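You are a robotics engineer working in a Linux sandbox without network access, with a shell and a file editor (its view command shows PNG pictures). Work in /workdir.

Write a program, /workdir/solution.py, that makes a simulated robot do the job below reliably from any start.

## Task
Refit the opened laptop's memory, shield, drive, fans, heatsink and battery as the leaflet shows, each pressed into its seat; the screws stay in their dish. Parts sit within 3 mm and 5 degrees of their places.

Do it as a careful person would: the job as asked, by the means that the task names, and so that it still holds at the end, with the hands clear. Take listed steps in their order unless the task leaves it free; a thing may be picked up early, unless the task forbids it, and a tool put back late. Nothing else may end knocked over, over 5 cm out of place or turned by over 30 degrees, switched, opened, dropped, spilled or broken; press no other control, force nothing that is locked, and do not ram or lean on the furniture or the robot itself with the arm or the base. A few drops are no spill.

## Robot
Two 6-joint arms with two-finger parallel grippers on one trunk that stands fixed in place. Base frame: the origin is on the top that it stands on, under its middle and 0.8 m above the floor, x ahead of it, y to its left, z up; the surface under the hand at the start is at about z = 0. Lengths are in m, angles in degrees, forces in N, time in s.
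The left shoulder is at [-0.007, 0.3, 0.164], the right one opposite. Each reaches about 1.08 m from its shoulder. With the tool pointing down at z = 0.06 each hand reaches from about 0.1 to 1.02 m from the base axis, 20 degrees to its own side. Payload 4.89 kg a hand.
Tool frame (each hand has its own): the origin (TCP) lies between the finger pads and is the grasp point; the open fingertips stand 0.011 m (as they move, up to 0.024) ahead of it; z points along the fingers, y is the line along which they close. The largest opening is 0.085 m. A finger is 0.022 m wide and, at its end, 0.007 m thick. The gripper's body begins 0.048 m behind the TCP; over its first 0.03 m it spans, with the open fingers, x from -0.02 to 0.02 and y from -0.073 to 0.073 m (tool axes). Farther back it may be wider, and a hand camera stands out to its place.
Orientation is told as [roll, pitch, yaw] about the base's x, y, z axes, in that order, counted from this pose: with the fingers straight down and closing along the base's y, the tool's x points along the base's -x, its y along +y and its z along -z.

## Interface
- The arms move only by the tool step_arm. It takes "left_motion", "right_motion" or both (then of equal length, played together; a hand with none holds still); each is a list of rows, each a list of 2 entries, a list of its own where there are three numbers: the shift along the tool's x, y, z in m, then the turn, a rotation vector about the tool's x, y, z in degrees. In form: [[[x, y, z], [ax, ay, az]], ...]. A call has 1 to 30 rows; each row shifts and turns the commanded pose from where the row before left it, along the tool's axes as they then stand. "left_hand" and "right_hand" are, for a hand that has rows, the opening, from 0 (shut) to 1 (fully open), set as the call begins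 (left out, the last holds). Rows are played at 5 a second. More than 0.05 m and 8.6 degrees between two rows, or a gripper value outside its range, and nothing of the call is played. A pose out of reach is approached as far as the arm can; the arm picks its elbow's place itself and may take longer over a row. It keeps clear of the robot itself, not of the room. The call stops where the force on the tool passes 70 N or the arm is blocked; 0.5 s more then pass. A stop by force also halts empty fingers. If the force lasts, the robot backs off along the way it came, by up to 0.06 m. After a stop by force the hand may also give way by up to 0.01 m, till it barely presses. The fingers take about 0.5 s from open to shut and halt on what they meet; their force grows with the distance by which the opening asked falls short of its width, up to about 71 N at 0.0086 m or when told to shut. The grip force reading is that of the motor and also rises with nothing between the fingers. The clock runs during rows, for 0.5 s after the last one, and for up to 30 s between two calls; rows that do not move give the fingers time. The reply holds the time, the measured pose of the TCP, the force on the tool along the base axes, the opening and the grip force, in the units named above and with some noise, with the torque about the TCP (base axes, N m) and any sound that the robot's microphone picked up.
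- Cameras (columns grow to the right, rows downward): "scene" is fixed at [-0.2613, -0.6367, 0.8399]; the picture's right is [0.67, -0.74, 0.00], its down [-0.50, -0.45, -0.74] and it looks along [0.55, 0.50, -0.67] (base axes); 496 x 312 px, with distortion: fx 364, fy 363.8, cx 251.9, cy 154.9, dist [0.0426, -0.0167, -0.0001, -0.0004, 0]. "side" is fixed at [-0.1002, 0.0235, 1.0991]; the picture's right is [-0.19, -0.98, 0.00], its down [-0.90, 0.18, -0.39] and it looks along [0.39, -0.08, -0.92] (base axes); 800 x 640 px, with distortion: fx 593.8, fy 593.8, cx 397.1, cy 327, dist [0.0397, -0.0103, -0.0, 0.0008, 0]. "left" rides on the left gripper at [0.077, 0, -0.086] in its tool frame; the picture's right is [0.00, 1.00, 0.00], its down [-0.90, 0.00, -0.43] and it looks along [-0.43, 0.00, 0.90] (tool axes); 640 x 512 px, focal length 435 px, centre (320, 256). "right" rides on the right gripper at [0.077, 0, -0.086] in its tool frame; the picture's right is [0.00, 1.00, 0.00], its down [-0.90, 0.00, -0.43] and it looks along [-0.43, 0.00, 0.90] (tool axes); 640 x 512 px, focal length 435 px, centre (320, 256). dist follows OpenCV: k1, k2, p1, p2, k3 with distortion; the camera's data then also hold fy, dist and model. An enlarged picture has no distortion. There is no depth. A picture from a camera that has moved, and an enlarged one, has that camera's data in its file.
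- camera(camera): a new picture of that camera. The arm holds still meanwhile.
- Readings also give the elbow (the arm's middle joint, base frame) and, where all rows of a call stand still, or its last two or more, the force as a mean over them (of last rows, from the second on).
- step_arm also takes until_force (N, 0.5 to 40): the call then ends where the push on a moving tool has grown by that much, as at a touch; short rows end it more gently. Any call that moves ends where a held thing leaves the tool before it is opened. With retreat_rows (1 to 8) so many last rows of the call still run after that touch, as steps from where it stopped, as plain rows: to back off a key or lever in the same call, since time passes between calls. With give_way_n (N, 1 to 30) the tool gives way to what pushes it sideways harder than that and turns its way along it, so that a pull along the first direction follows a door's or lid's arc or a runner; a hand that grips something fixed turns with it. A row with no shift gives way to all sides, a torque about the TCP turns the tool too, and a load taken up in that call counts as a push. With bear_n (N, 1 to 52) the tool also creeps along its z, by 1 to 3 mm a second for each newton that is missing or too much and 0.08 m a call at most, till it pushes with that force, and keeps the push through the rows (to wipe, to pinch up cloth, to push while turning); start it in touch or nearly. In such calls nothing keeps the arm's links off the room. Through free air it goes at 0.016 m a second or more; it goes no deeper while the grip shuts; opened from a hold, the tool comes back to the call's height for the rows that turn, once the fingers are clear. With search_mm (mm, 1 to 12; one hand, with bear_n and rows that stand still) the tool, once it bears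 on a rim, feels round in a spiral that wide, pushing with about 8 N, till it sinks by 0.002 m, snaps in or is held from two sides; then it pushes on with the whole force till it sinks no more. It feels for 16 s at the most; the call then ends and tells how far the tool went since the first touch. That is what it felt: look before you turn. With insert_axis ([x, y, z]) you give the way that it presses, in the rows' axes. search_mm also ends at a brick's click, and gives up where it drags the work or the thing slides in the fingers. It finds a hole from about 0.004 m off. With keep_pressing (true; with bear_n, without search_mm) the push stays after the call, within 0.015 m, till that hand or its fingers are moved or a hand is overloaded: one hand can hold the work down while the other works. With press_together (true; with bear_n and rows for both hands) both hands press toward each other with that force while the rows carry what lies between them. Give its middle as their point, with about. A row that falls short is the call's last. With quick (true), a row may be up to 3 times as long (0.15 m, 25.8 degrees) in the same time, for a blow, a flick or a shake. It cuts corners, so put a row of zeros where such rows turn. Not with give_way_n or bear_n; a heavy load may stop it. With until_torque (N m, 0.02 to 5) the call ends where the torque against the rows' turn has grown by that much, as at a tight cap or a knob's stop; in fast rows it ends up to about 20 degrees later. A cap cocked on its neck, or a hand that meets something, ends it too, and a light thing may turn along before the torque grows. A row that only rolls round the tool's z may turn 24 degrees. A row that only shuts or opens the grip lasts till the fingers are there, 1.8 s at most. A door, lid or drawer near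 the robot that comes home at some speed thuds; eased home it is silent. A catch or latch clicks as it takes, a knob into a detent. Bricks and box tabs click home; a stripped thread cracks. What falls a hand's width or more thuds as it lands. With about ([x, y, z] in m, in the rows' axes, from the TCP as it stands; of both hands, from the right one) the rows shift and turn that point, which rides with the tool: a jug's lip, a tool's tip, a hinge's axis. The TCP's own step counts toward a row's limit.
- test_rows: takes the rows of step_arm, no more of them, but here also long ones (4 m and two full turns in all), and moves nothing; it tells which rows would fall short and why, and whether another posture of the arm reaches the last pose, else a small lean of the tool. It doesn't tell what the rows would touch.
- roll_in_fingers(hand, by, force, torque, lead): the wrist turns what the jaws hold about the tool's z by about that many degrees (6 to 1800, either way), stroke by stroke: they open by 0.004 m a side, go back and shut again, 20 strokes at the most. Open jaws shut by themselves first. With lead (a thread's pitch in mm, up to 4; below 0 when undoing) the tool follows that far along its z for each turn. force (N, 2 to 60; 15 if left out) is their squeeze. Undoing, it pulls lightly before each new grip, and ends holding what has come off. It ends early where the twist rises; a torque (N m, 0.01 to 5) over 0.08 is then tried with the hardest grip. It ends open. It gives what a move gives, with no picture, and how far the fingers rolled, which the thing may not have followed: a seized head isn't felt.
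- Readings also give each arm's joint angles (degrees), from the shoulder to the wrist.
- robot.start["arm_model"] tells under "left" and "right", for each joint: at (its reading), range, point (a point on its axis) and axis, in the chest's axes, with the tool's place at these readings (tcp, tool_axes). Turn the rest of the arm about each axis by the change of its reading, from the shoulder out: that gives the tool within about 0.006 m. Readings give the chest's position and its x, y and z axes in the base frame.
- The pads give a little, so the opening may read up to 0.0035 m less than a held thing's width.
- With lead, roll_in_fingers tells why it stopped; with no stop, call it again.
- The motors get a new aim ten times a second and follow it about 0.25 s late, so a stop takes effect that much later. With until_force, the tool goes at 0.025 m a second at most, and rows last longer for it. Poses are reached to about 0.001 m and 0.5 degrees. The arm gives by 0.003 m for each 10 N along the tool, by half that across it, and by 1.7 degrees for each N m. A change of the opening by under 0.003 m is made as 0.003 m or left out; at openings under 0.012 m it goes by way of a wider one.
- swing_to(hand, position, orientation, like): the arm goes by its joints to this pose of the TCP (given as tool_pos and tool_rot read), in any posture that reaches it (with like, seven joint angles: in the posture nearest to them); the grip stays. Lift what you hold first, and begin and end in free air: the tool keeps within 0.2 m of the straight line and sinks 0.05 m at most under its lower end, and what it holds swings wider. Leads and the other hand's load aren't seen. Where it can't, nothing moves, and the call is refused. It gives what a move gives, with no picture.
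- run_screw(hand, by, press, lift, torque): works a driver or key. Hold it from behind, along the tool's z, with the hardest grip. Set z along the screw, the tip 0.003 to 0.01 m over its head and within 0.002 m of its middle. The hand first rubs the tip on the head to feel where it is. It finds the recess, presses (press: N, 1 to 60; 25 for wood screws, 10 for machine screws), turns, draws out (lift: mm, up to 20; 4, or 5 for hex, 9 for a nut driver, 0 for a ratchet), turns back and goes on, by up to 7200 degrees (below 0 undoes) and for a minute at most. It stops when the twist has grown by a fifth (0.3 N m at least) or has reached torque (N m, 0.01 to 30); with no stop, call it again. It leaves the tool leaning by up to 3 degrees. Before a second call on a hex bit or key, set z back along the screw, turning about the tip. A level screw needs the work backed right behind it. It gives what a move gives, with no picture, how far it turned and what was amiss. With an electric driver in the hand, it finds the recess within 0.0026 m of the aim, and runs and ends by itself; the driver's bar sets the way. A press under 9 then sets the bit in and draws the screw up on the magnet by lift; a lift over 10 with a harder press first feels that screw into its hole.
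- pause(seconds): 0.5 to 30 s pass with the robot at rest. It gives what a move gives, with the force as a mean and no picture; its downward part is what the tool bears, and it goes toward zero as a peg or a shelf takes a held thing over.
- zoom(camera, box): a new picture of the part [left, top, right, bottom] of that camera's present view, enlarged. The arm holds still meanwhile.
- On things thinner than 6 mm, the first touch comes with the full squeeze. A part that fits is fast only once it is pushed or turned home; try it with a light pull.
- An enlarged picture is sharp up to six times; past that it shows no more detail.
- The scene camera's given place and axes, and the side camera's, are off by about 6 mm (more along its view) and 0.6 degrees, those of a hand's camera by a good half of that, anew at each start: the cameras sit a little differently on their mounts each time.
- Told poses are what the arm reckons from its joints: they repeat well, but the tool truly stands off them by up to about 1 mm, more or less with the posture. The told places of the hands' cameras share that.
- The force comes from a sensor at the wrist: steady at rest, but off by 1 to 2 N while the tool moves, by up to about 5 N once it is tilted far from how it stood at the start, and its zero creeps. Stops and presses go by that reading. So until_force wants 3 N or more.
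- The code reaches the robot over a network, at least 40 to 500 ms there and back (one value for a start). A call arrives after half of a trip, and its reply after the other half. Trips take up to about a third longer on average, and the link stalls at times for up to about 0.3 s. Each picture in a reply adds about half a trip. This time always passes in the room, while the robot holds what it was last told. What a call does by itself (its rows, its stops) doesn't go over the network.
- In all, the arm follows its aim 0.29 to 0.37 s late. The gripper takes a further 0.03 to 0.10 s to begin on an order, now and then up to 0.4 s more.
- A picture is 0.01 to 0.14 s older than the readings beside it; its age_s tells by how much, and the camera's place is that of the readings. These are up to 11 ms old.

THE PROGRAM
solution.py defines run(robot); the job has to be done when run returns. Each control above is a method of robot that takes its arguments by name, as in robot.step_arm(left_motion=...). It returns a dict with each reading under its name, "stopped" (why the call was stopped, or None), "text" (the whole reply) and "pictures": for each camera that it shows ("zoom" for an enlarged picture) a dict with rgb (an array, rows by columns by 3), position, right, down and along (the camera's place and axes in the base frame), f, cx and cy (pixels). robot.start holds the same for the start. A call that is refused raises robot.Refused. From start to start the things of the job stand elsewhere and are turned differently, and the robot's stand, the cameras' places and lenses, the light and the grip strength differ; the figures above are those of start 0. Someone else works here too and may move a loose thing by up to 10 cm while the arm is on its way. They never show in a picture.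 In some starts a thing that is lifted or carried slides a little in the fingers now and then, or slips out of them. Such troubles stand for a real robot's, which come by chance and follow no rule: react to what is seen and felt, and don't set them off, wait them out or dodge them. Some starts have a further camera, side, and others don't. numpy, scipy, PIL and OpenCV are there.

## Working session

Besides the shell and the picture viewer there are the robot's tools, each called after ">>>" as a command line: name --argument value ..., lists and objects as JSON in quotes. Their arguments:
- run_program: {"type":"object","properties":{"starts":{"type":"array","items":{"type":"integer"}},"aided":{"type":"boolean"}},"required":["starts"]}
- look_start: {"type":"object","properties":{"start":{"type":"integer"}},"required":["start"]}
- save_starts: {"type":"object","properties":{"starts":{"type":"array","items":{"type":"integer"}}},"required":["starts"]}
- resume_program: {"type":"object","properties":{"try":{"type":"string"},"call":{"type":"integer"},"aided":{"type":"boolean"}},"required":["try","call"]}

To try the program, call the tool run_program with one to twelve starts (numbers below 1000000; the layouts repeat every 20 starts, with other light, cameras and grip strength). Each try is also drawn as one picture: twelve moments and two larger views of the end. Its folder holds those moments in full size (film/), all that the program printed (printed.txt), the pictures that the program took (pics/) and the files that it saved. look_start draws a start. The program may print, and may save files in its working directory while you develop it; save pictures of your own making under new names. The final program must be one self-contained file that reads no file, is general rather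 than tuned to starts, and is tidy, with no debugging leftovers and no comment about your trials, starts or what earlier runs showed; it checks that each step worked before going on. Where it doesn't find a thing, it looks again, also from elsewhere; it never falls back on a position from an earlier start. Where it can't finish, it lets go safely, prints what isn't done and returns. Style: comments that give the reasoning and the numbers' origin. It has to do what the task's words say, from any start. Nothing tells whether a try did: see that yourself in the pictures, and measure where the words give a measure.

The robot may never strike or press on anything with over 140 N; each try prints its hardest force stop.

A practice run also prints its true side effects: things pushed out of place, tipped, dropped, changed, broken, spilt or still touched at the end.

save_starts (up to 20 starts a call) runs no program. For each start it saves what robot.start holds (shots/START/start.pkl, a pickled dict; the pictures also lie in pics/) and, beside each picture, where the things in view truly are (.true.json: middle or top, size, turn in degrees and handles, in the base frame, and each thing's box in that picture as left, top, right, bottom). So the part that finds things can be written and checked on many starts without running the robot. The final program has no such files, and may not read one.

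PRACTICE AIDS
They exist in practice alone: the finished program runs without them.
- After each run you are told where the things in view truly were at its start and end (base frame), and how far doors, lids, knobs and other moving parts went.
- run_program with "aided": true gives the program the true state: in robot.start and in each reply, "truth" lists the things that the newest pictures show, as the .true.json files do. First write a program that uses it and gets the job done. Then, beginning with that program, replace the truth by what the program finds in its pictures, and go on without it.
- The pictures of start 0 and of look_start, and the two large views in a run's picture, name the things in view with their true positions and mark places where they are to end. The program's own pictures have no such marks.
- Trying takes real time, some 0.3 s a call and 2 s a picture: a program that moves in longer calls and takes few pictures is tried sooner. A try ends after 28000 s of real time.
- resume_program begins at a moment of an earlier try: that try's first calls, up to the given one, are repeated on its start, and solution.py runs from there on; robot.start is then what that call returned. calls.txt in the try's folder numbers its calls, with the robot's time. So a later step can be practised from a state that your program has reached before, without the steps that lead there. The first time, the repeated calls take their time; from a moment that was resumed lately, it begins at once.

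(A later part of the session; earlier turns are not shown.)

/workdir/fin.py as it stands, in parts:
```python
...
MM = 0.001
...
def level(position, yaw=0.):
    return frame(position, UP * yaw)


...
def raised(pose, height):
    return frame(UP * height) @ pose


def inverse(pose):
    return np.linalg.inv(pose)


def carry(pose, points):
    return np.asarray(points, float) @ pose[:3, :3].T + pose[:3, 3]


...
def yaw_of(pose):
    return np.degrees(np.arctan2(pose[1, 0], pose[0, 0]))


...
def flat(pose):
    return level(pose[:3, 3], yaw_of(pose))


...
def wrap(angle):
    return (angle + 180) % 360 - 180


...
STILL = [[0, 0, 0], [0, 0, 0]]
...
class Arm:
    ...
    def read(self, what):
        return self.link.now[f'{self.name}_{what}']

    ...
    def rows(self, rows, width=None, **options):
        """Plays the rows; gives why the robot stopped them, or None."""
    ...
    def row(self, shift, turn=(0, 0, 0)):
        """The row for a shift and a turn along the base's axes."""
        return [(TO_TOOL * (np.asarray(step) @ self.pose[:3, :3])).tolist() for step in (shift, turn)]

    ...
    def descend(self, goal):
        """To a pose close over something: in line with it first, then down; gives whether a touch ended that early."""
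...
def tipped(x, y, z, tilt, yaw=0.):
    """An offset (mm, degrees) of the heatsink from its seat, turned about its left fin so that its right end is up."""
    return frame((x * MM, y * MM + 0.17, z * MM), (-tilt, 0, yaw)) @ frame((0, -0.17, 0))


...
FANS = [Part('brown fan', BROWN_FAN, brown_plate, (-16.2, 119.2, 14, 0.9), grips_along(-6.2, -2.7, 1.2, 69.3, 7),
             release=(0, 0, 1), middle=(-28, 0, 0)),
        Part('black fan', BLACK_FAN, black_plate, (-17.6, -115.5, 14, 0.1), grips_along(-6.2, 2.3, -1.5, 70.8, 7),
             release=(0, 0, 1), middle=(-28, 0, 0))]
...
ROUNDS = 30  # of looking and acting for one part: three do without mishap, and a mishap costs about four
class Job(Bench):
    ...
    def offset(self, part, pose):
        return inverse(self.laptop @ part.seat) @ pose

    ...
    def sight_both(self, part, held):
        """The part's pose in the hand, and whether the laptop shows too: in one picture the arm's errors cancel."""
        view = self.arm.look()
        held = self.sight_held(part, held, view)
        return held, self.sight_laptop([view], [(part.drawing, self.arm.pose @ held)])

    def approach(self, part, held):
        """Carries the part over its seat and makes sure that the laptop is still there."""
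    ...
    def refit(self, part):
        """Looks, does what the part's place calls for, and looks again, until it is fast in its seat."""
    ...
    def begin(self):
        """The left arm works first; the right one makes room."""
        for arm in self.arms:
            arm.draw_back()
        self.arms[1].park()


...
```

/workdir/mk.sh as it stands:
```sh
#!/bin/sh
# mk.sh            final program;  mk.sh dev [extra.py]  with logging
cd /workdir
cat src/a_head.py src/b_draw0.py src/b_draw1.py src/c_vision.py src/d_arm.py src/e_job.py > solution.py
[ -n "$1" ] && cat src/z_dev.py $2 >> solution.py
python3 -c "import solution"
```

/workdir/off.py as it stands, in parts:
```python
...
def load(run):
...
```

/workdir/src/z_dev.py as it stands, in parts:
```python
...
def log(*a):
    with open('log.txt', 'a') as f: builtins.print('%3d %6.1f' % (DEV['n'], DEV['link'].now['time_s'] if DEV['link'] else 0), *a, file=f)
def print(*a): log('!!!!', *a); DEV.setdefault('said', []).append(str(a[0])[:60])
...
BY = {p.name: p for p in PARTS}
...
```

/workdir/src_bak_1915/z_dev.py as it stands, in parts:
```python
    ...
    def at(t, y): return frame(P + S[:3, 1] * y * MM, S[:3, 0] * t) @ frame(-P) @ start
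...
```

View /workdir/v/a.png

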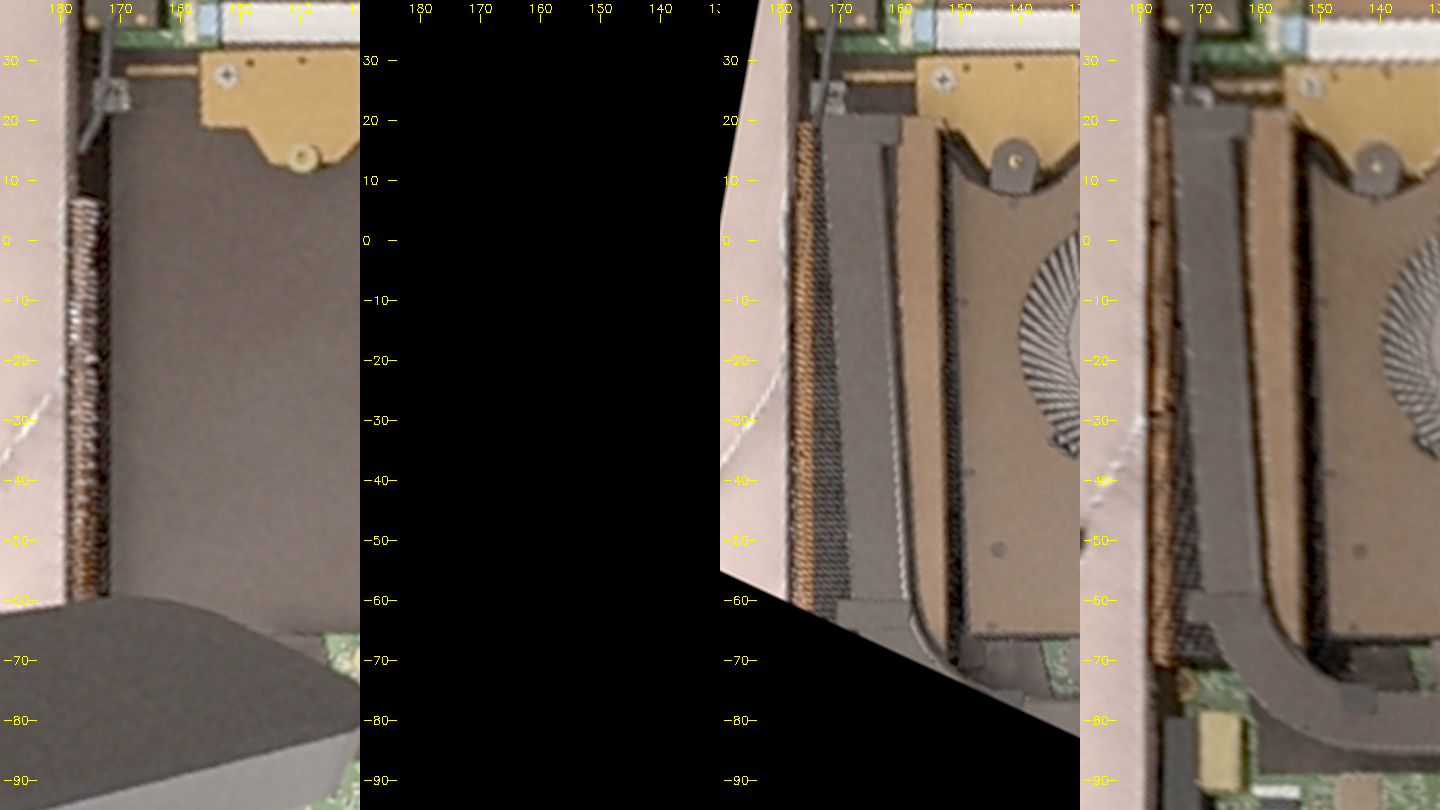

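```bash
cd /workdir && for d in src_bak_1040 src_bak_1915 src_bak_2030 src_bak_2100 src_bak_0100 src_bak_0320 src_bak_0500 src_bak_0700; do echo $d; grep -h "Part('brown\|Part('black\|Part('heats" $d/e_job.py | cut -c1-130; done; ls shots/0 shots/0/pics; python3 - <<'EOF'
import json,glob
for f in glob.glob('/workdir/shots/0/pics/*.true.json'):
    j=json.load(open(f)); 
    ts=j if isinstance(j,list) else j.get('things',j)
    print(f, type(j), list(j.keys()) if isinstance(j,dict) else '')
    for t in ts:
        if any(k in t['name'] for k in ('fan','heats','white ant','opened','seat','place')): print('  ',{k:v for k,v in t.items() if k!='box'})
EOF
```

```text
src_bak_1040
    Part('brown fan', BROWN_FAN, brown_plate, (-16.2, 119.2, 14, 0.9), (-6.2, -2.7, 1.2), 69.3, 1, [(-28, 0, 0)]),
    Part('black fan', BLACK_FAN, black_plate, (-17.6, -115.5, 14, 0.1), (-6.2, 2.3, -1.5), 70.8, 1, [(-28, 0, 0)]),
    Part('heatsink', HEATSINK, None, (-37.9, -1.7, 14.1, 0.2), (-44.1, -86, 90.6), 16, 2.1,
src_bak_1915
FANS = [Part('brown fan', BROWN_FAN, brown_plate, (-16.2, 119.2, 14, 0.9), (-6.2, -2.7, 1.2), 69.3, 1, (-28, 0, 0)),
        Part('black fan', BLACK_FAN, black_plate, (-17.6, -115.5, 14, 0.1), (-6.2, 2.3, -1.5), 70.8, 1, (-28, 0, 0))]
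    Part('heatsink', HEATSINK, None, (-37.9, -1.4, 14.1, 0.3), (-44.1, -86, 90.6), 16, 2.1, (12.5, 5, 0.2),
src_bak_2030
FANS = [Part('brown fan', BROWN_FAN, brown_plate, (-16.2, 119.2, 14, 0.9), (-6.2, -2.7, 1.2), 69.3, 1, (-28, 0, 0)),
        Part('black fan', BLACK_FAN, black_plate, (-17.6, -115.5, 14, 0.1), (-6.2, 2.3, -1.5), 70.8, 1, (-28, 0, 0))]
    Part('heatsink', HEATSINK, None, (-37.9, -1.4, 14.1, 0.3), (-44.1, -86, 90.6), 16, middle=(12.5, 5, 0.2),
src_bak_2100
FANS = [Part('brown fan', BROWN_FAN, brown_plate, (-16.2, 119.2, 14, 0.9), (-6.2, -2.7, 1.2), 69.3, 1, (-28, 0, 0)),
        Part('black fan', BLACK_FAN, black_plate, (-17.6, -115.5, 14, 0.1), (-6.2, 2.3, -1.5), 70.8, 1, (-28, 0, 0))]
    Part('heatsink', HEATSINK, None, (-37.9, -1.4, 14.1, 0.3), (-44.1, -86, 90.6), 16, middle=(12.5, 5, 0.2),
src_bak_0100
FANS = [Part('brown fan', BROWN_FAN, brown_plate, (-16.2, 119.2, 14, 0.9), grips_along(-6.2, -2.7, 1.2, 69.3, 7),
        Part('black fan', BLACK_FAN, black_plate, (-17.6, -115.5, 14, 0.1), grips_along(-6.2, 2.3, -1.5, 70.8, 7),
    Part('heatsink', HEATSINK, None, (-37.9, -1.4, 14.1, 0.3), grips_along(-44.1, -86, 90.6, 16, 8),
src_bak_0320
FANS = [Part('brown fan', BROWN_FAN, brown_plate, (-16.2, 119.2, 14, 0.9), grips_along(-6.2, -2.7, 1.2, 69.3, 7),
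        Part('black fan', BLACK_FAN, black_plate, (-17.6, -115.5, 14, 0.1), grips_along(-6.2, 2.3, -1.5, 70.8, 7),
    Part('heatsink', HEATSINK, None, (-37.7, -1.5, 14.1, 0.07), grips_along(-44.1, -86, 90.6, 16, 8),
src_bak_0500
FANS = [Part('brown fan', BROWN_FAN, brown_plate, (-16.2, 119.2, 14, 0.9), grips_along(-6.2, -2.7, 1.2, 69.3, 7),
        Part('black fan', BLACK_FAN, black_plate, (-17.6, -115.5, 14, 0.1), grips_along(-6.2, 2.3, -1.5, 70.8, 7),
    Part('heatsink', HEATSINK, None, (-37.7, -1.5, 14.1, 0.07), grips_along(-44.1, -86, 90.6, 16, 8, least_overlap=1.5),
src_bak_0700
    Part('brown fan', BROWN_FAN, brown_plate, (-15.9, 118.1, 14.2), (-6.2, -2.7, 1.2), 69.3, 1, [(-28, 0, 0)]),
    Part('black fan', BLACK_FAN, black_plate, (-17.8, -115.1, 14.2), (-6.2, 2.3, -1.5), 70.8, 1, [(-28, 0, 0)]),
    Part('heatsink', HEATSINK, None, (-38, -2.3, 15.2), (-44.1, -86, 90.6), 16, 1, [(12.5, 0, -0.4)], squeeze=6),
shots/0:
pics
start.pkl

shots/0/pics:
000_left.json
000_left.png
000_left.true.json
000_right.json
000_right.png
000_right.true.json
000_scene.json
000_scene.png
000_scene.true.json
000_side.json
000_side.png
000_side.true.json
/workdir/shots/0/pics/000_side.true.json <class 'dict'> ['time_s', 'things']
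   {'name': 'brown cooling fan', 'centre': [0.191, 0.317, 0.018], 'size': [0.071, 0.091, 0.006], 'yaw': -90.0, 'tilt': 0, 'foot_top_z': [0.015, 0.021]}
   {'name': 'black cooling fan', 'centre': [0.195, 0.227, 0.018], 'size': [0.081, 0.086, 0.006], 'yaw': -90.0, 'tilt': 0, 'foot_top_z': [0.015, 0.021]}
   {'name': 'heatsink', 'centre': [0.342, 0.181, 0.016], 'size': [0.353, 0.113, 0.007], 'yaw': -90.0, 'tilt': 1, 'foot_top_z': [0.01, 0.022]}
   {'name': 'right fan wheel', 'centre': [0.203, 0.22, 0.018], 'moves': 'turns', 'axis': [0.0, 0.0, -1.0], 'pivot': [0.203, 0.22, 0.018], 'now': -0.0, 'shut_open': [0.0, 360.0]}
/workdir/shots/0/pics/000_scene.true.json <class 'dict'> ['time_s', 'things']
   {'name': 'brown cooling fan', 'centre': [0.191, 0.317, 0.018], 'size': [0.071, 0.091, 0.006], 'yaw': -90.0, 'tilt': 0, 'foot_top_z': [0.015, 0.021]}
   {'name': 'black cooling fan', 'centre': [0.195, 0.227, 0.018], 'size': [0.081, 0.086, 0.006], 'yaw': -90.0, 'tilt': 0, 'foot_top_z': [0.015, 0.021]}
   {'name': 'heatsink', 'centre': [0.342, 0.181, 0.016], 'size': [0.353, 0.113, 0.007], 'yaw': -90.0, 'tilt': 1, 'foot_top_z': [0.01, 0.022]}
   {'name': 'right fan wheel', 'centre': [0.203, 0.22, 0.018], 'moves': 'turns', 'axis': [0.0, 0.0, -1.0], 'pivot': [0.203, 0.22, 0.018], 'now': -0.0, 'shut_open': [0.0, 360.0]}
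/workdir/shots/0/pics/000_right.true.json <class 'dict'> ['time_s', 'things']
   {'name': 'brown cooling fan', 'centre': [0.191, 0.317, 0.018], 'size': [0.071, 0.091, 0.006], 'yaw': -90.0, 'tilt': 0, 'foot_top_z': [0.015, 0.021]}
   {'name': 'black cooling fan', 'centre': [0.195, 0.227, 0.018], 'size': [0.081, 0.086, 0.006], 'yaw': -90.0, 'tilt': 0, 'foot_top_z': [0.015, 0.021]}
   {'name': 'heatsink', 'centre': [0.342, 0.181, 0.016], 'size': [0.353, 0.113, 0.007], 'yaw': -90.0, 'tilt': 1, 'foot_top_z': [0.01, 0.022]}
   {'name': 'right fan wheel', 'centre': [0.203, 0.22, 0.018], 'moves': 'turns', 'axis': [0.0, 0.0, -1.0], 'pivot': [0.203, 0.22, 0.018], 'now': -0.0, 'shut_open': [0.0, 360.0]}
/workdir/shots/0/pics/000_left.true.json <class 'dict'> ['time_s', 'things']
   {'name': 'brown cooling fan', 'centre': [0.191, 0.317, 0.018], 'size': [0.071, 0.091, 0.006], 'yaw': -90.0, 'tilt': 0, 'foot_top_z': [0.015, 0.021]}
   {'name': 'black cooling fan', 'centre': [0.195, 0.227, 0.018], 'size': [0.081, 0.086, 0.006], 'yaw': -90.0, 'tilt': 0, 'foot_top_z': [0.015, 0.021]}
   {'name': 'heatsink', 'centre': [0.342, 0.181, 0.016], 'size': [0.353, 0.113, 0.007], 'yaw': -90.0, 'tilt': 1, 'foot_top_z': [0.01, 0.022]}
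   {'name': 'right fan wheel', 'centre': [0.203, 0.22, 0.018], 'moves': 'turns', 'axis': [0.0, 0.0, -1.0], 'pivot': [0.203, 0.22, 0.018], 'now': -0.0, 'shut_open': [0.0, 360.0]}
```

```bash
cd /workdir && for r in $(ls runs | grep -E '^(09[0-9]|10[0-9]|110)_'); do [ -f runs/$r/log.txt ] && echo -n "$r:$(grep -c HSTATE runs/$r/log.txt) "; done; echo; cat > t_yaw.py <<'EOF'
# vision yaw against true yaw
import pickle,glob,numpy as np,collections
from fin import *
R=collections.defaultdict(list)
N={'BROWN_FAN':'brown cooling fan','BLACK_FAN':'black cooling fan','HEATSINK':'heatsink','LAPTOP':'opened laptop'}
for d in sorted(glob.glob('runs/09[0-9]_*')+glob.glob('runs/10*')):
    try: S=pickle.load(open(d+'/shots.pkl','rb'))
    except Exception: continue
    for n,s in S.items():
        for f in s['fits']:
            if f['name'] in N and len(f['views'])==2 and f['views'][-1]==n and f['share']>0.5 and s['truth']:
                for t in s['truth']:
                    if t['name']==N[f['name']]:
                        e=wrap(yaw_of(f['pose'])-t['yaw']-90)
                        if abs(e)<3: R[f['name'],f['pose'][2,3]>0.018].append((e,*carry(inverse(flat(f['pose'])),t['centre'])[:2]*1000))
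for k,v in R.items(): print(k,len(v),np.mean(v,0).round(2),np.std(v,0).round(2))
EOF
python3 t_yaw.py
```

```text
090_start0:0 090_start1:0 090_start12:0 090_start14:0 090_start18:0 090_start3:0 090_start7:0 090_start9:0 091_start9:0 092_start0:0 092_start1:0 092_start12:0 092_start14:0 092_start18:0 092_start3:0 092_start7:0 092_start9:0 093_start9:0 094_start0:0 094_start1:0 094_start12:0 094_start14:0 094_start18:0 094_start3:0 094_start7:0 094_start9:0 095_start0:0 096_start0:0 097_start0:0 097_start1:0 097_start12:0 097_start14:0 097_start18:0 097_start3:0 097_start7:0 097_start9:0 098_start40:2 098_start41:6 098_start42:8 098_start43:6 098_start44:11 098_start45:3 098_start46:6 098_start47:2 098_start48:0 098_start49:6 098_start52:6 098_start58:0 099_start48:0 100_start48:0 101_start49:1 102_start49:1 103_start0:24 103_start1:18 103_start12:13 103_start14:14 103_start2:15 103_start3:14 103_start4:17 103_start5:17 103_start7:16 103_start9:13 104_start44:2 105_start44:0 106_start44:2 107_start44:2 108_start44:2 109_start44:0 110_start44:0 
('BROWN_FAN', np.True_) 57 [ -0.   -12.21  -2.68] [0.27 0.61 0.64]
('BROWN_FAN', np.False_) 214 [  0.11 -12.14  -2.73] [0.31 0.71 0.56]
('LAPTOP', np.False_) 838 [ 0.02 -1.55 -1.18] [0.24 0.69 0.54]
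('BLACK_FAN', np.True_) 84 [ 0.08 -8.21  6.87] [0.31 0.58 0.6 ]
('BLACK_FAN', np.False_) 129 [ 0.04 -8.23  6.64] [0.31 0.6  0.44]
('HEATSINK', np.True_) 520 [-0.11  0.21  0.42] [0.36 0.6  0.54]
('HEATSINK', np.False_) 2689 [-0.05  0.1   0.32] [0.3  0.59 0.52]
```

```bash
cd /workdir; ls -lt --time-style=+%d_%H:%M *.py *.txt | head -40 | awk '{print $6,$7,$5}' | tr '\n' ';'; echo; grep -l torque *.py *.txt runs/*/solution.py 2>/dev/null | grep -v '^runs/0[0-4]' | awk -F_ '{print $1}' | sort -u | tr '\n' ' '; echo; cat sweep.txt | head -30; cat zs.txt | head -20; grep -h "==== SEATED\|>> p" runs/103_start0/log.txt | head; ls -la --time-style=full-iso runs/103_start0 runs/103_start9 | head -20
```

```text
02_21:26 t_yaw.py 916;02_21:25 orth.py 1227;02_21:24 off2.py 524;02_21:22 mem.txt 35376;02_21:22 off.py 2878;02_21:22 fin.py 70580;02_17:21 solution.py 70580;02_07:08 t_berth.py 714;02_07:06 extra.py 10193;02_07:05 exp.py 115;02_07:05 ev.py 1943;02_07:00 hx.txt 1496;02_06:51 t_full.py 994;02_06:50 t_fans.py 1517;02_04:59 rubs.txt 1176;02_04:55 t_stick3.py 890;02_04:54 t_foot.py 1682;02_04:44 t_stick2.py 478;02_04:43 t_stick.py 1048;02_04:42 t_share.py 801;02_04:42 t_spot.py 539;02_04:41 t_sh.py 1017;02_04:40 st_land.py 1245;02_03:36 fy.py 868;02_03:02 first.txt 401;02_02:50 sweep.txt 914;02_02:08 fs.py 1267;02_01:40 zm.py 493;02_01:40 zs.txt 788;01_23:32 ed.py 332;01_23:29 mv.py 745;01_23:28 hs.py 1570;01_21:20 drops.py 233;01_21:16 pth.py 1159;01_19:13 old_dev.py 26996;01_15:16 ortho.py 1815;01_06:20 rk.py 1090;01_06:17 rb.py 878;01_06:10 log.txt 8742;01_02:34 t8.py 1063;
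extra.py hx.txt old runs/058 runs/059 runs/060 runs/061 runs/062 runs/063 runs/064 runs/065 runs/066 runs/067 runs/068 runs/069 runs/070 runs/071 runs/072 runs/073 runs/074 runs/075 runs/076 runs/077 runs/078 runs/079 runs/080 runs/081 runs/082 runs/092 runs/093 runs/107 runs/108 runs/109 runs/110 xlib.py zs.txt 
H = BY['heatsink']; job.grip = H.grips[0]
for g in H.grips: g.least_overlap = 0.0015
def state(off):
    (rx, ry, rz), (lx, ly, lz) = (carry(off, H.ends) - H.ends) * 1000
    return '[y%.2f Lx%.1f z%.1f Rx%.1f z%.1f p%.1f]' % (off[1, 3] * 1000, lx, lz, rx, rz, turn_of(off)[1])
def heard():
    s = ''.join(w[0] for w in job.link.sounds[DEV.get('h', 2):]); DEV['h'] = len(job.link.sounds); return s
def note(tag):
    return '%s%s z%.1f F(%.1f %.1f %.1f)' % (tag, heard(), job.arm.tip[2] * 1000, *job.arm.read('contact_force'))
def sweep(depth=0.005, far=0.002):
    arm = job.arm; out = [note('a')]
    t = arm.lower(depth); out += [note('T' if t else 'n')]
    y0 = arm.pose[1, 3]
    arm.rows([arm.row(job.laptop[:3, :3] @ (0, -far / 4, 0))] * 4 + [STILL] * 2); out += [note('w'), 'dy%.1f' % ((arm.pose[1, 3] - y0) * 1000)]
    job.places[H] = job.laptop @ H.seat; job.let_go(); out += [heard()]
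    return out
from PIL import Image
H = BY['heatsink']; job.grip = H.grips[0]
def shots(tag, ends=(0.16, -0.16), cams=('scene', 'side')):
    for cam in cams:
        p = DEV.setdefault(cam, None) or robot.camera(camera=cam)['pictures'][cam]; DEV[cam] = p
        for e in ends:
            R = np.stack([p['right'], p['down'], p['along']]); q = R @ (carry(job.laptop, (-0.03, e, 0.02)) - p['position'])
            u, v = p['cx'] + p['f'] * q[0] / q[2], p['cy'] + p['f'] * q[1] / q[2]; r = p['f'] * 0.075 / q[2]
            z = robot.zoom(camera=cam, box=[int(u - r), int(v - r * .75), int(u + r), int(v + r * .75)])['pictures']['zoom']['rgb']
            Image.fromarray(z).save('z_%s_%s_%s.png' % (tag, cam, 'LR'[e < 0]))
    log(tag, job.link.sounds, arm.read('contact_force'), arm.read('torque'))
 34   86.8 >> pick brown fan grip 0 at (-93.75 618.72 21.12 | -0.51 0.67 -0.03)
 47  108.7 >> place brown fan
 90  189.2 ==== SEATED brown fan (-0.06 -0.17 -0.09 | 0.09 -0.32 0.01)
 94  199.4 >> pick black fan grip 0 at (-95.21 518.90 20.57 | -1.25 -0.08 -0.02)
109  223.9 >> place black fan
162  334.0 ==== SEATED black fan (-0.10 0.02 -0.15 | -0.69 -0.03 -0.31)
166  346.9 >> pick heatsink grip 0 at (44.61 479.02 18.39 | -0.76 -0.19 -0.07)
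179  369.9 >> place heatsink
runs/103_start0:
total 17656
drwxr-xr-x   4 agent agent     4096 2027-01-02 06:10:33.637965420 +0000 .
drwxr-xr-x 210 agent agent    12288 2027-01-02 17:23:24.339668189 +0000 ..
-rw-r--r--   1 agent agent    19989 1970-01-01 00:00:00.000000000 +0000 calls.txt
drwxr-xr-x   2 agent agent     4096 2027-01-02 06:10:33.213965402 +0000 film
-rw-r--r--   1 agent agent  1687086 1970-01-01 00:00:00.000000000 +0000 film.png
-rw-r--r--   1 agent agent    85044 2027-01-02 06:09:58.677387080 +0000 log.txt
drwxr-xr-x   2 agent agent    12288 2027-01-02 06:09:53.782398989 +0000 pics
-rw-r--r--   1 agent agent       66 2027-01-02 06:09:58.702109168 +0000 printed.txt
-rw-r--r--   1 agent agent 14732143 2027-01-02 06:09:58.697963946 +0000 shots.pkl
-rw-r--r--   1 agent agent    81581 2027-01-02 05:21:21.753435295 +0000 solution.py
-rw-r--r--   1 agent agent  1426620 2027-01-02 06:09:58.702109168 +0000 states.pkl

runs/103_start9:
total 11960
drwxr-xr-x   4 agent agent    4096 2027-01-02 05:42:04.629893337 +0000 .
drwxr-xr-x 210 agent agent   12288 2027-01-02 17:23:24.339668189 +0000 ..
-rw-r--r--   1 agent agent    9056 1970-01-01 00:00:00.000000000 +0000 calls.txt
drwxr-xr-x   2 agent agent    4096 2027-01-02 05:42:03.857893304 +0000 film
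```

```bash
cd /workdir && for d in runs/111_* runs/103_* runs/098_*; do echo $d $(stat -c '%y' $d/solution.py | cut -c12-19) $(stat -c '%y' $d | cut -c12-19) $(wc -l < $d/calls.txt) $(ls $d/pics | grep -c png); done; uptime; cat mem.txt | head -3
```

```text
runs/111_start60 17:23:03 17:42:27 455 97
runs/111_start61 17:23:24 17:41:06 439 98
runs/111_start62 17:22:36 18:11:30 1114 227
runs/111_start63 17:23:00 18:03:03 822 175
runs/111_start64 17:22:39 18:50:08 1590 230
runs/111_start65 17:22:39 17:49:37 582 114
runs/111_start66 17:23:02 17:48:38 643 135
runs/111_start67 17:23:23 17:53:34 602 117
runs/111_start68 17:22:39 17:49:04 597 125
runs/111_start69 17:23:03 18:00:03 832 112
runs/111_start72 17:23:24 18:05:20 847 234
runs/111_start78 17:23:20 17:51:59 652 143
runs/103_start0 05:21:21 06:10:33 944 101
runs/103_start1 05:21:22 05:49:04 610 92
runs/103_start12 05:21:11 05:42:53 411 76
runs/103_start14 05:21:11 05:43:29 480 99
runs/103_start2 05:21:23 05:48:20 685 136
runs/103_start3 05:21:32 05:50:08 547 85
runs/103_start4 05:21:33 05:46:27 529 87
runs/103_start5 05:21:22 05:55:40 663 92
runs/103_start7 05:21:11 05:48:51 619 88
runs/103_start9 05:21:12 05:42:04 446 80
runs/098_start40 03:40:26 04:04:21 585 116
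runs/098_start41 03:40:03 04:04:51 552 115
runs/098_start42 03:40:03 04:10:24 741 135
runs/098_start43 03:40:26 04:05:18 590 120
runs/098_start44 03:40:01 04:38:32 1188 139
runs/098_start45 03:40:23 04:02:25 497 102
runs/098_start46 03:39:58 04:05:14 572 107
runs/098_start47 03:40:24 04:00:43 473 99
runs/098_start48 03:39:39 03:54:54 372 77
runs/098_start49 03:39:39 04:07:51 613 110
runs/098_start52 03:39:40 04:06:05 591 108
runs/098_start58 03:39:35 04:01:55 574 103
 21:27:56 up 1 day,  4:44,  0 users,  load average: 0.15, 0.60, 0.34
23:32
Mem:            3984         385        3085          13         740        3598
  RSS %CPU COMMAND
```

```bash
cd /workdir && cp -r src src_bak_2130 && python3 - <<'EOF'
from PIL import Image
import numpy as np
T={}
for s,y in zip((62,63,64,67,68,65,60,61,66,69,72,78),(0,-0.6,0,-0.6,0,-0.6,0.9,0,0.9,0.9,-0.6,0.9)):
    T[int(np.array(Image.open('runs/111_start%d/pics/000_left.png'%s).convert('RGB')).sum())]=y
open('exp2.py','w').write('''
YAWS = %r
H = BY['heatsink']
def scan(job, held):
    arm = job.arm; held = job.approach(H, held)
    for height in (0.016, 0.009, 0.009):
        arm.descend(raised(job.laptop @ H.seat @ tipped(-9, -1, 0, 2.5), height) @ inverse(held)); held = job.sight_both(H, held)[0]
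    R = job.laptop[:3, :3]; Z = [STILL] * 3
    def go(*steps): arm.rows([r for s in steps for r in [arm.row(R @ np.multiply(s, MM / 2))] * 2 + [STILL]] + Z)
    def tq(): return (R.T @ arm.read('torque'))[0]
    go((0, 0, 0)); t0 = tq(); at = np.array([-9, -1, 9])
    for x in (-9, -6, -3, 0):
        out = []
        for y in (-1, 0, 1, 2):
            go((0, 0, 9 - at[2]), (x - at[0], y - at[1], 0), (0, 0, -7)); a = tq() - t0
            l = (carry(job.offset(H, arm.pose @ held), H.ends[1]) - H.ends[1]) * 1000
            go((0, 0, -3)); b = tq() - t0; at = np.array([x, y, -1])
            out.append('(%%4.1f %%4.1f %%3.1f) %%5.2f %%5.2f' %% (*l, a, b))
        log('SCAN', ' | '.join(out), ''.join(w[0] for w in job.link.sounds))
    go((0, 0, 10)); log('SCAN end %%.2f' %% (tq() - t0))
    return job.sight_both(H, held)[0]
def dev_run(robot):
    global ROUNDS
    key = int(robot.start['pictures']['left']['rgb'].sum()); yaw = YAWS[min(YAWS, key=lambda k: abs(k - key))]
    FANS[0].seat = level((-0.0162, 0.1190 if yaw < 0.5 else 0.1192, 0.014), yaw)
    job = Job(robot); log('SCAN yaw', yaw, key in YAWS)
    job.begin()
    for part in FANS: job.refit(part)
    old = Job.place
    def place(job, part, held):
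        Job.place = old; old(job, part, scan(job, held))
    Job.place = place; ROUNDS = 7
    job.refit(H)
''' % T)
EOF
./mk.sh dev exp2.py && cat ev.py
```

```text
# ev.py RUN : per part, where it was dropped and what it took
import sys,glob,re
for d in sorted(glob.glob('/workdir/runs/%03d_start*'%int(sys.argv[1])),key=lambda d:int(d.split('start')[1])):
    try: L=open(d+'/log.txt').read().split('\n')
    except FileNotFoundError: print(d,'no log'); continue
    out=[];cur=[];n0=0
    for l in L:
        m=re.match(r'\s*(\d+)\s+[\d.]+ (.*)',l)
        if not m: continue
        n,t=int(m[1]),m[2]
        if t.startswith('>> pick'):
            g=re.search(r'grip (\d) at \((\S+) (\S+) (\S+) \| (\S+) (\S+)',t); cur.append('g%s'%g[1]+('(%.0f,%.0f,%.0f t%.0f)'%(*map(float,g.groups()[1:4]),(float(g[5])**2+float(g[6])**2)**.5) if 'DROP' in cur[-3:] else ''))
        elif t.startswith('#### DROP'): cur.append('DROP')
        elif t.startswith('>> slide'): cur.append('s')
        elif t.startswith('>> nudge'): cur.append('N')
        elif t.startswith('>> shuffle'): cur.append('SH')
        elif t.startswith('>> rub'): cur.append('R')
        elif t.startswith('FELT'): cur.append('L'+t[5:])
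        elif t.startswith('PRESSED'): cur.append('p')
        elif t.startswith('==== SEATED') or t.endswith('into its seat'):
            name=re.search('memory|drive|shield|brown|black|heatsink|battery',t)[0]
            s=' '.join(cur).replace('g0 DROP !between ','D ').replace(' !','!').replace('p p','pp').replace('p p','pp').replace('p p','pp')
            out.append('  %s %s [%d-%d] %s'%(name,'ok' if 'SEATED' in t else 'FAIL',n0,n,s[:int(sys.argv[2]) if sys.argv[2:] else 230])); cur=[]; n0=n
        elif t.startswith('!!!!'):
            cur.append('!'+next((k for k in('between','room','nowhere','laptop is not','was taken','where it was','short','arrive','reaches','under','shifting') if k in t),t[-30:]).replace('laptop is not','laptop').replace('where it was','moved').replace('was taken','held'))
    print(d[-11:]); print('\n'.join(out)); 
    if cur: print('  ...',' '.join(cur)[:200])
```

>>> run_program --starts '[62,63,64,67,68,65,60,61,66,69,72,78]' --aided true

```text
start 62: the program ran to its end; ended at 792 s after 378 calls; force stops 0; side effects: none; picture: runs/112_start62/film.png
truly, at the start (base frame, m): memory module middle [0.228, 0.734, 0.016], turned -91.0 degrees; memory shield middle [0.163, 0.734, 0.013], turned -91.0 degrees; teal ssd middle [0.196, 0.639, 0.016], turned -1.0 degrees; brown cooling fan middle [0.186, 0.931, 0.018], turned -91.0 degrees; black cooling fan middle [0.189, 0.841, 0.018], turned -91.0 degrees; heatsink middle [0.336, 0.793, 0.016], turned -91.0 degrees; laptop battery middle [0.474, 0.17, 0.005], turned -90.0 degrees; red antenna lead middle [0.363, 0.097, 0.045], turned to 150.0 degrees (shut 0.0, open 150.0); test button middle [0.584, -0.093, 0.026], slid to -0.0 (shut 0.0, open 0.002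); nylon spudger middle [0.38, -0.035, 0.003], turned 87.0 degrees; drive tester middle [0.59, -0.06, 0.012], turned -90.0 degrees; left fan wheel middle [0.198, 0.934, 0.018], turned to 0.0 degrees (shut 0.0, open 360.0); laptop parts rest middle [0.259, 0.788, 0.008], turned -91.0 degrees; right fan wheel middle [0.197, 0.834, 0.018], turned to -0.0 degrees (shut 0.0, open 360.0); blue memory module middle [0.385, -0.13, 0.001], turned -95.0 degrees; tweezers leg middle [0.313, 0.057, 0.004], turned to -0.0 degrees (shut 0.0, open 3.0)
truly, at the end (base frame, m): memory module middle [0.228, 0.734, 0.016], turned -91.0 degrees; memory shield middle [0.163, 0.734, 0.013], turned -91.0 degrees; teal ssd middle [0.196, 0.639, 0.016], turned -1.0 degrees; brown cooling fan middle [0.269, 0.418, 0.011], turned -89.0 degrees; black cooling fan middle [0.272, 0.193, 0.011], turned -90.0 degrees; heatsink middle [0.26, 0.301, 0.014], turned -90.0 degrees; laptop battery middle [0.474, 0.17, 0.005], turned -90.0 degrees; right fan wheel middle [0.28, 0.186, 0.011], turned to 0.7 degrees (shut 0.0, open 360.0); blue precision screwdriver middle [0.152, 0.313, 0.011], turned 1.0 degrees; usb board connector latch middle [0.312, 0.222, 0.012], turned to -0.0 degrees (shut 0.0, open 90.0); sensor connector latch middle [0.313, 0.251, 0.012], turned to -0.0 degrees (shut 0.0, open 90.0); backlight connector latch middle [0.313, 0.262, 0.012], turned to -0.0 degrees (shut 0.0, open 90.0); opened laptop middle [0.296, 0.301, 0.012], turned -90.0 degrees; usb board ribbon cable middle [0.329, 0.221, 0.009], turned to -0.0 degrees (shut 0.0, open 50.0); sensor ribbon cable middle [0.325, 0.251, 0.01], turned to 0.0 degrees (shut 0.0, open 50.0); backlight ribbon cable middle [0.324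, 0.262, 0.01], turned to -0.0 degrees (shut 0.0, open 50.0)
truly, parts that move: red antenna lead turns from 0 (shut) to 150 (open) degrees: 150 at the start, 150 to 150 on the way, 150 at the end; test button slides from 0 (shut) to 2 (open) mm: -0 at the start, -0 to -0 on the way, -0 at the end; left fan wheel turns from 0 (shut) to 360 (open) degrees: 0 at the start, -0.5 to 0.3 on the way, -0.5 at the end; right fan wheel turns from 0 (shut) to 360 (open) degrees: -0 at the start, -0.1 to 0.7 on the way, 0.7 at the end; tweezers leg turns from 0 (shut) to 3 (open) degrees: -0 at the start, -0 to -0 on the way, -0 at the end; usb board ribbon cable turns from 0 (shut) to 50 (open) degrees: -0 at the start, -0 to -0 on the way, -0 at the end; keyboard ribbon cable turns from 0 (shut) to 50 (open) degrees: -0 at the start, -0 to -0 on the way, -0 at the end; blower trigger slides from 0 (shut) to 3 (open) mm: -0 at the start, -0 to -0 on the way, -0 at the end
<run_path>.Trouble: the heatsink does not go into its seat

real 1100 s; 2 troubles; ss 2 seated

start 63: the program ran to its end; ended at 761 s after 355 calls; force stops 0; side effects: none; picture: runs/112_start63/film.png
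truly, at the start (base frame, m): memory module middle [0.228, 0.127, 0.016], turned -91.0 degrees; memory shield middle [0.163, 0.129, 0.013], turned -91.0 degrees; teal ssd middle [0.194, 0.033, 0.016], turned -1.0 degrees; brown cooling fan middle [0.189, 0.325, 0.018], turned -91.0 degrees; black cooling fan middle [0.19, 0.235, 0.018], turned -91.0 degrees; heatsink middle [0.337, 0.186, 0.016], turned -91.0 degrees; laptop battery middle [0.474, -0.43, 0.005], turned -90.0 degrees; bit magnetiser middle [0.435, -0.021, 0.01], turned -90.0 degrees; laptop leaflet middle [0.585, -0.05, 0.133], turned -90.0 degrees; red screwdriver middle [0.33, -0.062, 0.007], turned 98.0 degrees; red antenna lead middle [0.362, -0.503, 0.045], turned to 150.0 degrees (shut 0.0, open 150.0); keyboard ribbon cable middle [0.338, -0.314, 0.009], turned to -0.0 degrees (shut 0.0, open 50.0); sensor ribbon cable middle [0.327, -0.35, 0.01], turned to -0.0 degrees (shut 0.0, open 50.0); backlight ribbon cable middle [0.326, -0.339, 0.01], turned to -0.0 degrees (shut 0.0, open 50.0); usb board ribbon cable middle [0.331, -0.38, 0.009], turned to -0.0 degrees (shut 0.0, open 50.0); keyboard connector latch middle [0.314, -0.314, 0.012], turned to -0.0 degrees (shut 0.0, open 90.0)
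truly, at the end (base frame, m): memory module middle [0.228, 0.127, 0.016], turned -91.0 degrees; memory shield middle [0.163, 0.129, 0.013], turned -91.0 degrees; teal ssd middle [0.194, 0.033, 0.016], turned -1.0 degrees; brown cooling fan middle [0.272, -0.181, 0.011], turned -91.0 degrees; black cooling fan middle [0.275, -0.407, 0.011], turned -90.0 degrees; heatsink middle [0.262, -0.299, 0.012], turned -90.0 degrees; laptop battery middle [0.474, -0.43, 0.005], turned -90.0 degrees; opened laptop middle [0.299, -0.299, 0.012], turned -90.0 degrees; keyboard connector latch middle [0.315, -0.313, 0.012], turned to -0.0 degrees (shut 0.0, open 90.0); blue precision screwdriver middle [0.152, -0.287, 0.011], turned 1.0 degrees; backlight connector latch middle [0.315, -0.338, 0.012], turned to -0.0 degrees (shut 0.0, open 90.0); sensor connector latch middle [0.315, -0.349, 0.012], turned to -0.0 degrees (shut 0.0, open 90.0); laptop lid middle [0.3, -0.299, 0.003], turned to -0.0 degrees (shut 0.0, open 135.0); touchpad connector latch middle [0.315, -0.275, 0.012], turned to -0.0 degrees (shut 0.0, open 90.0); backlight ribbon cable middle [0.327, -0.338, 0.01], turned to -0.0 degrees (shut 0.0, open 50.0); usb board connector latch middle [0.315, -0.379, 0.012], turned to -0.0 degrees (shut 0.0, open 90.0)
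truly, parts that move: red antenna lead turns from 0 (shut) to 150 (open) degrees: 150 at the start, 150 to 150 on the way, 150 at the end; keyboard ribbon cable turns from 0 (shut) to 50 (open) degrees: -0 at the start, -0 to -0 on the way, -0 at the end; sensor ribbon cable turns from 0 (shut) to 50 (open) degrees: -0 at the start, -0 to -0 on the way, -0 at the end; backlight ribbon cable turns from 0 (shut) to 50 (open) degrees: -0 at the start, -0 to -0 on the way, -0 at the end; usb board ribbon cable turns from 0 (shut) to 50 (open) degrees: -0 at the start, -0 to -0 on the way, -0 at the end; keyboard connector latch turns from 0 (shut) to 90 (open) degrees: -0 at the start, -0 to -0 on the way, -0 at the end; touchpad ribbon cable turns from 0 (shut) to 50 (open) degrees: -0 at the start, -0 to -0 on the way, -0 at the end; laptop lid turns from 0 (shut) to 135 (open) degrees: -0 at the start, -0 to -0 on the way, -0 at the end
real 1067 s; 0 troubles; sspss 3 seated

start 64: the program ran to its end; ended at 807 s after 328 calls; force stops 0; side effects: none; picture: runs/112_start64/film.png
truly, at the start (base frame, m): memory module middle [0.235, 0.12, 0.016], turned -90.0 degrees; memory shield middle [0.17, 0.12, 0.013], turned -90.0 degrees; teal ssd middle [0.203, 0.025, 0.016], turned 0.0 degrees; brown cooling fan middle [0.191, 0.317, 0.018], turned -90.0 degrees; black cooling fan middle [0.195, 0.227, 0.018], turned -90.0 degrees; heatsink middle [0.342, 0.181, 0.016], turned -90.0 degrees; laptop battery middle [0.474, -0.43, 0.005], turned -90.0 degrees; laptop leaflet middle [0.58, -0.044, 0.133], turned -90.0 degrees; bit magnetiser middle [0.435, -0.021, 0.01], turned -90.0 degrees; red screwdriver middle [0.33, -0.062, 0.007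], turned 98.0 degrees; touchpad ribbon cable middle [0.338, -0.276, 0.009], turned to -0.0 degrees (shut 0.0, open 50.0); touchpad connector latch middle [0.314, -0.276, 0.012], turned to -0.0 degrees (shut 0.0, open 90.0); keyboard ribbon cable middle [0.338, -0.314, 0.009], turned to -0.0 degrees (shut 0.0, open 50.0); keyboard connector latch middle [0.314, -0.314, 0.012], turned to -0.0 degrees (shut 0.0, open 90.0); audio board ribbon cable middle [0.325, -0.217, 0.01], turned to -0.0 degrees (shut 0.0, open 50.0); laptop parts rest middle [0.265, 0.175, 0.008], turned -90.0 degrees
truly, at the end (base frame, m): memory module middle [0.235, 0.12, 0.016], turned -90.0 degrees; memory shield middle [0.17, 0.12, 0.013], turned -90.0 degrees; teal ssd middle [0.203, 0.025, 0.016], turned 0.0 degrees; brown cooling fan middle [0.272, -0.179, 0.011], turned -91.0 degrees; black cooling fan middle [0.274, -0.405, 0.011], turned -90.0 degrees; heatsink middle [0.262, -0.297, 0.012], turned -90.0 degrees; laptop battery middle [0.474, -0.43, 0.005], turned -90.0 degrees; opened laptop middle [0.298, -0.297, 0.012], turned -90.0 degrees; keyboard connector latch middle [0.314, -0.311, 0.012], turned to -0.0 degrees (shut 0.0, open 90.0); blue precision screwdriver middle [0.152, -0.287, 0.011], turned 1.0 degrees; backlight connector latch middle [0.315, -0.337, 0.012], turned to -0.0 degrees (shut 0.0, open 90.0); touchpad connector latch middle [0.314, -0.274, 0.012], turned to -0.0 degrees (shut 0.0, open 90.0); laptop lid middle [0.299, -0.297, 0.003], turned to -0.0 degrees (shut 0.0, open 135.0); sensor connector latch middle [0.314, -0.347, 0.012], turned to -0.0 degrees (shut 0.0, open 90.0); backlight ribbon cable middle [0.326, -0.337, 0.01], turned to -0.0 degrees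 (shut 0.0, open 50.0); sensor ribbon cable middle [0.326, -0.347, 0.01], turned to 0.0 degrees (shut 0.0, open 50.0)
truly, parts that move: touchpad ribbon cable turns from 0 (shut) to 50 (open) degrees: -0 at the start, -0 to -0 on the way, 0 at the end; touchpad connector latch turns from 0 (shut) to 90 (open) degrees: -0 at the start, -0 to -0 on the way, -0 at the end; keyboard ribbon cable turns from 0 (shut) to 50 (open) degrees: -0 at the start, -0 to -0 on the way, -0 at the end; keyboard connector latch turns from 0 (shut) to 90 (open) degrees: -0 at the start, -0 to -0 on the way, -0 at the end; audio board ribbon cable turns from 0 (shut) to 50 (open) degrees: -0 at the start, -0 to -0 on the way, -0 at the end; audio board connector latch turns from 0 (shut) to 90 (open) degrees: -0 at the start, -0 to -0 on the way, -0 at the end; right fan wheel turns from 0 (shut) to 360 (open) degrees: -0 at the start, -0.8 to -0 on the way, -0.3 at the end; backlight ribbon cable turns from 0 (shut) to 50 (open) degrees: -0 at the start, -0 to -0 on the way, -0 at the end
real 1104 s; 1 troubles; sspsspspsps 3 seated

start 67: the program ran to its end; ended at 711 s after 308 calls; force stops 0; side effects: none; picture: runs/112_start67/film.png
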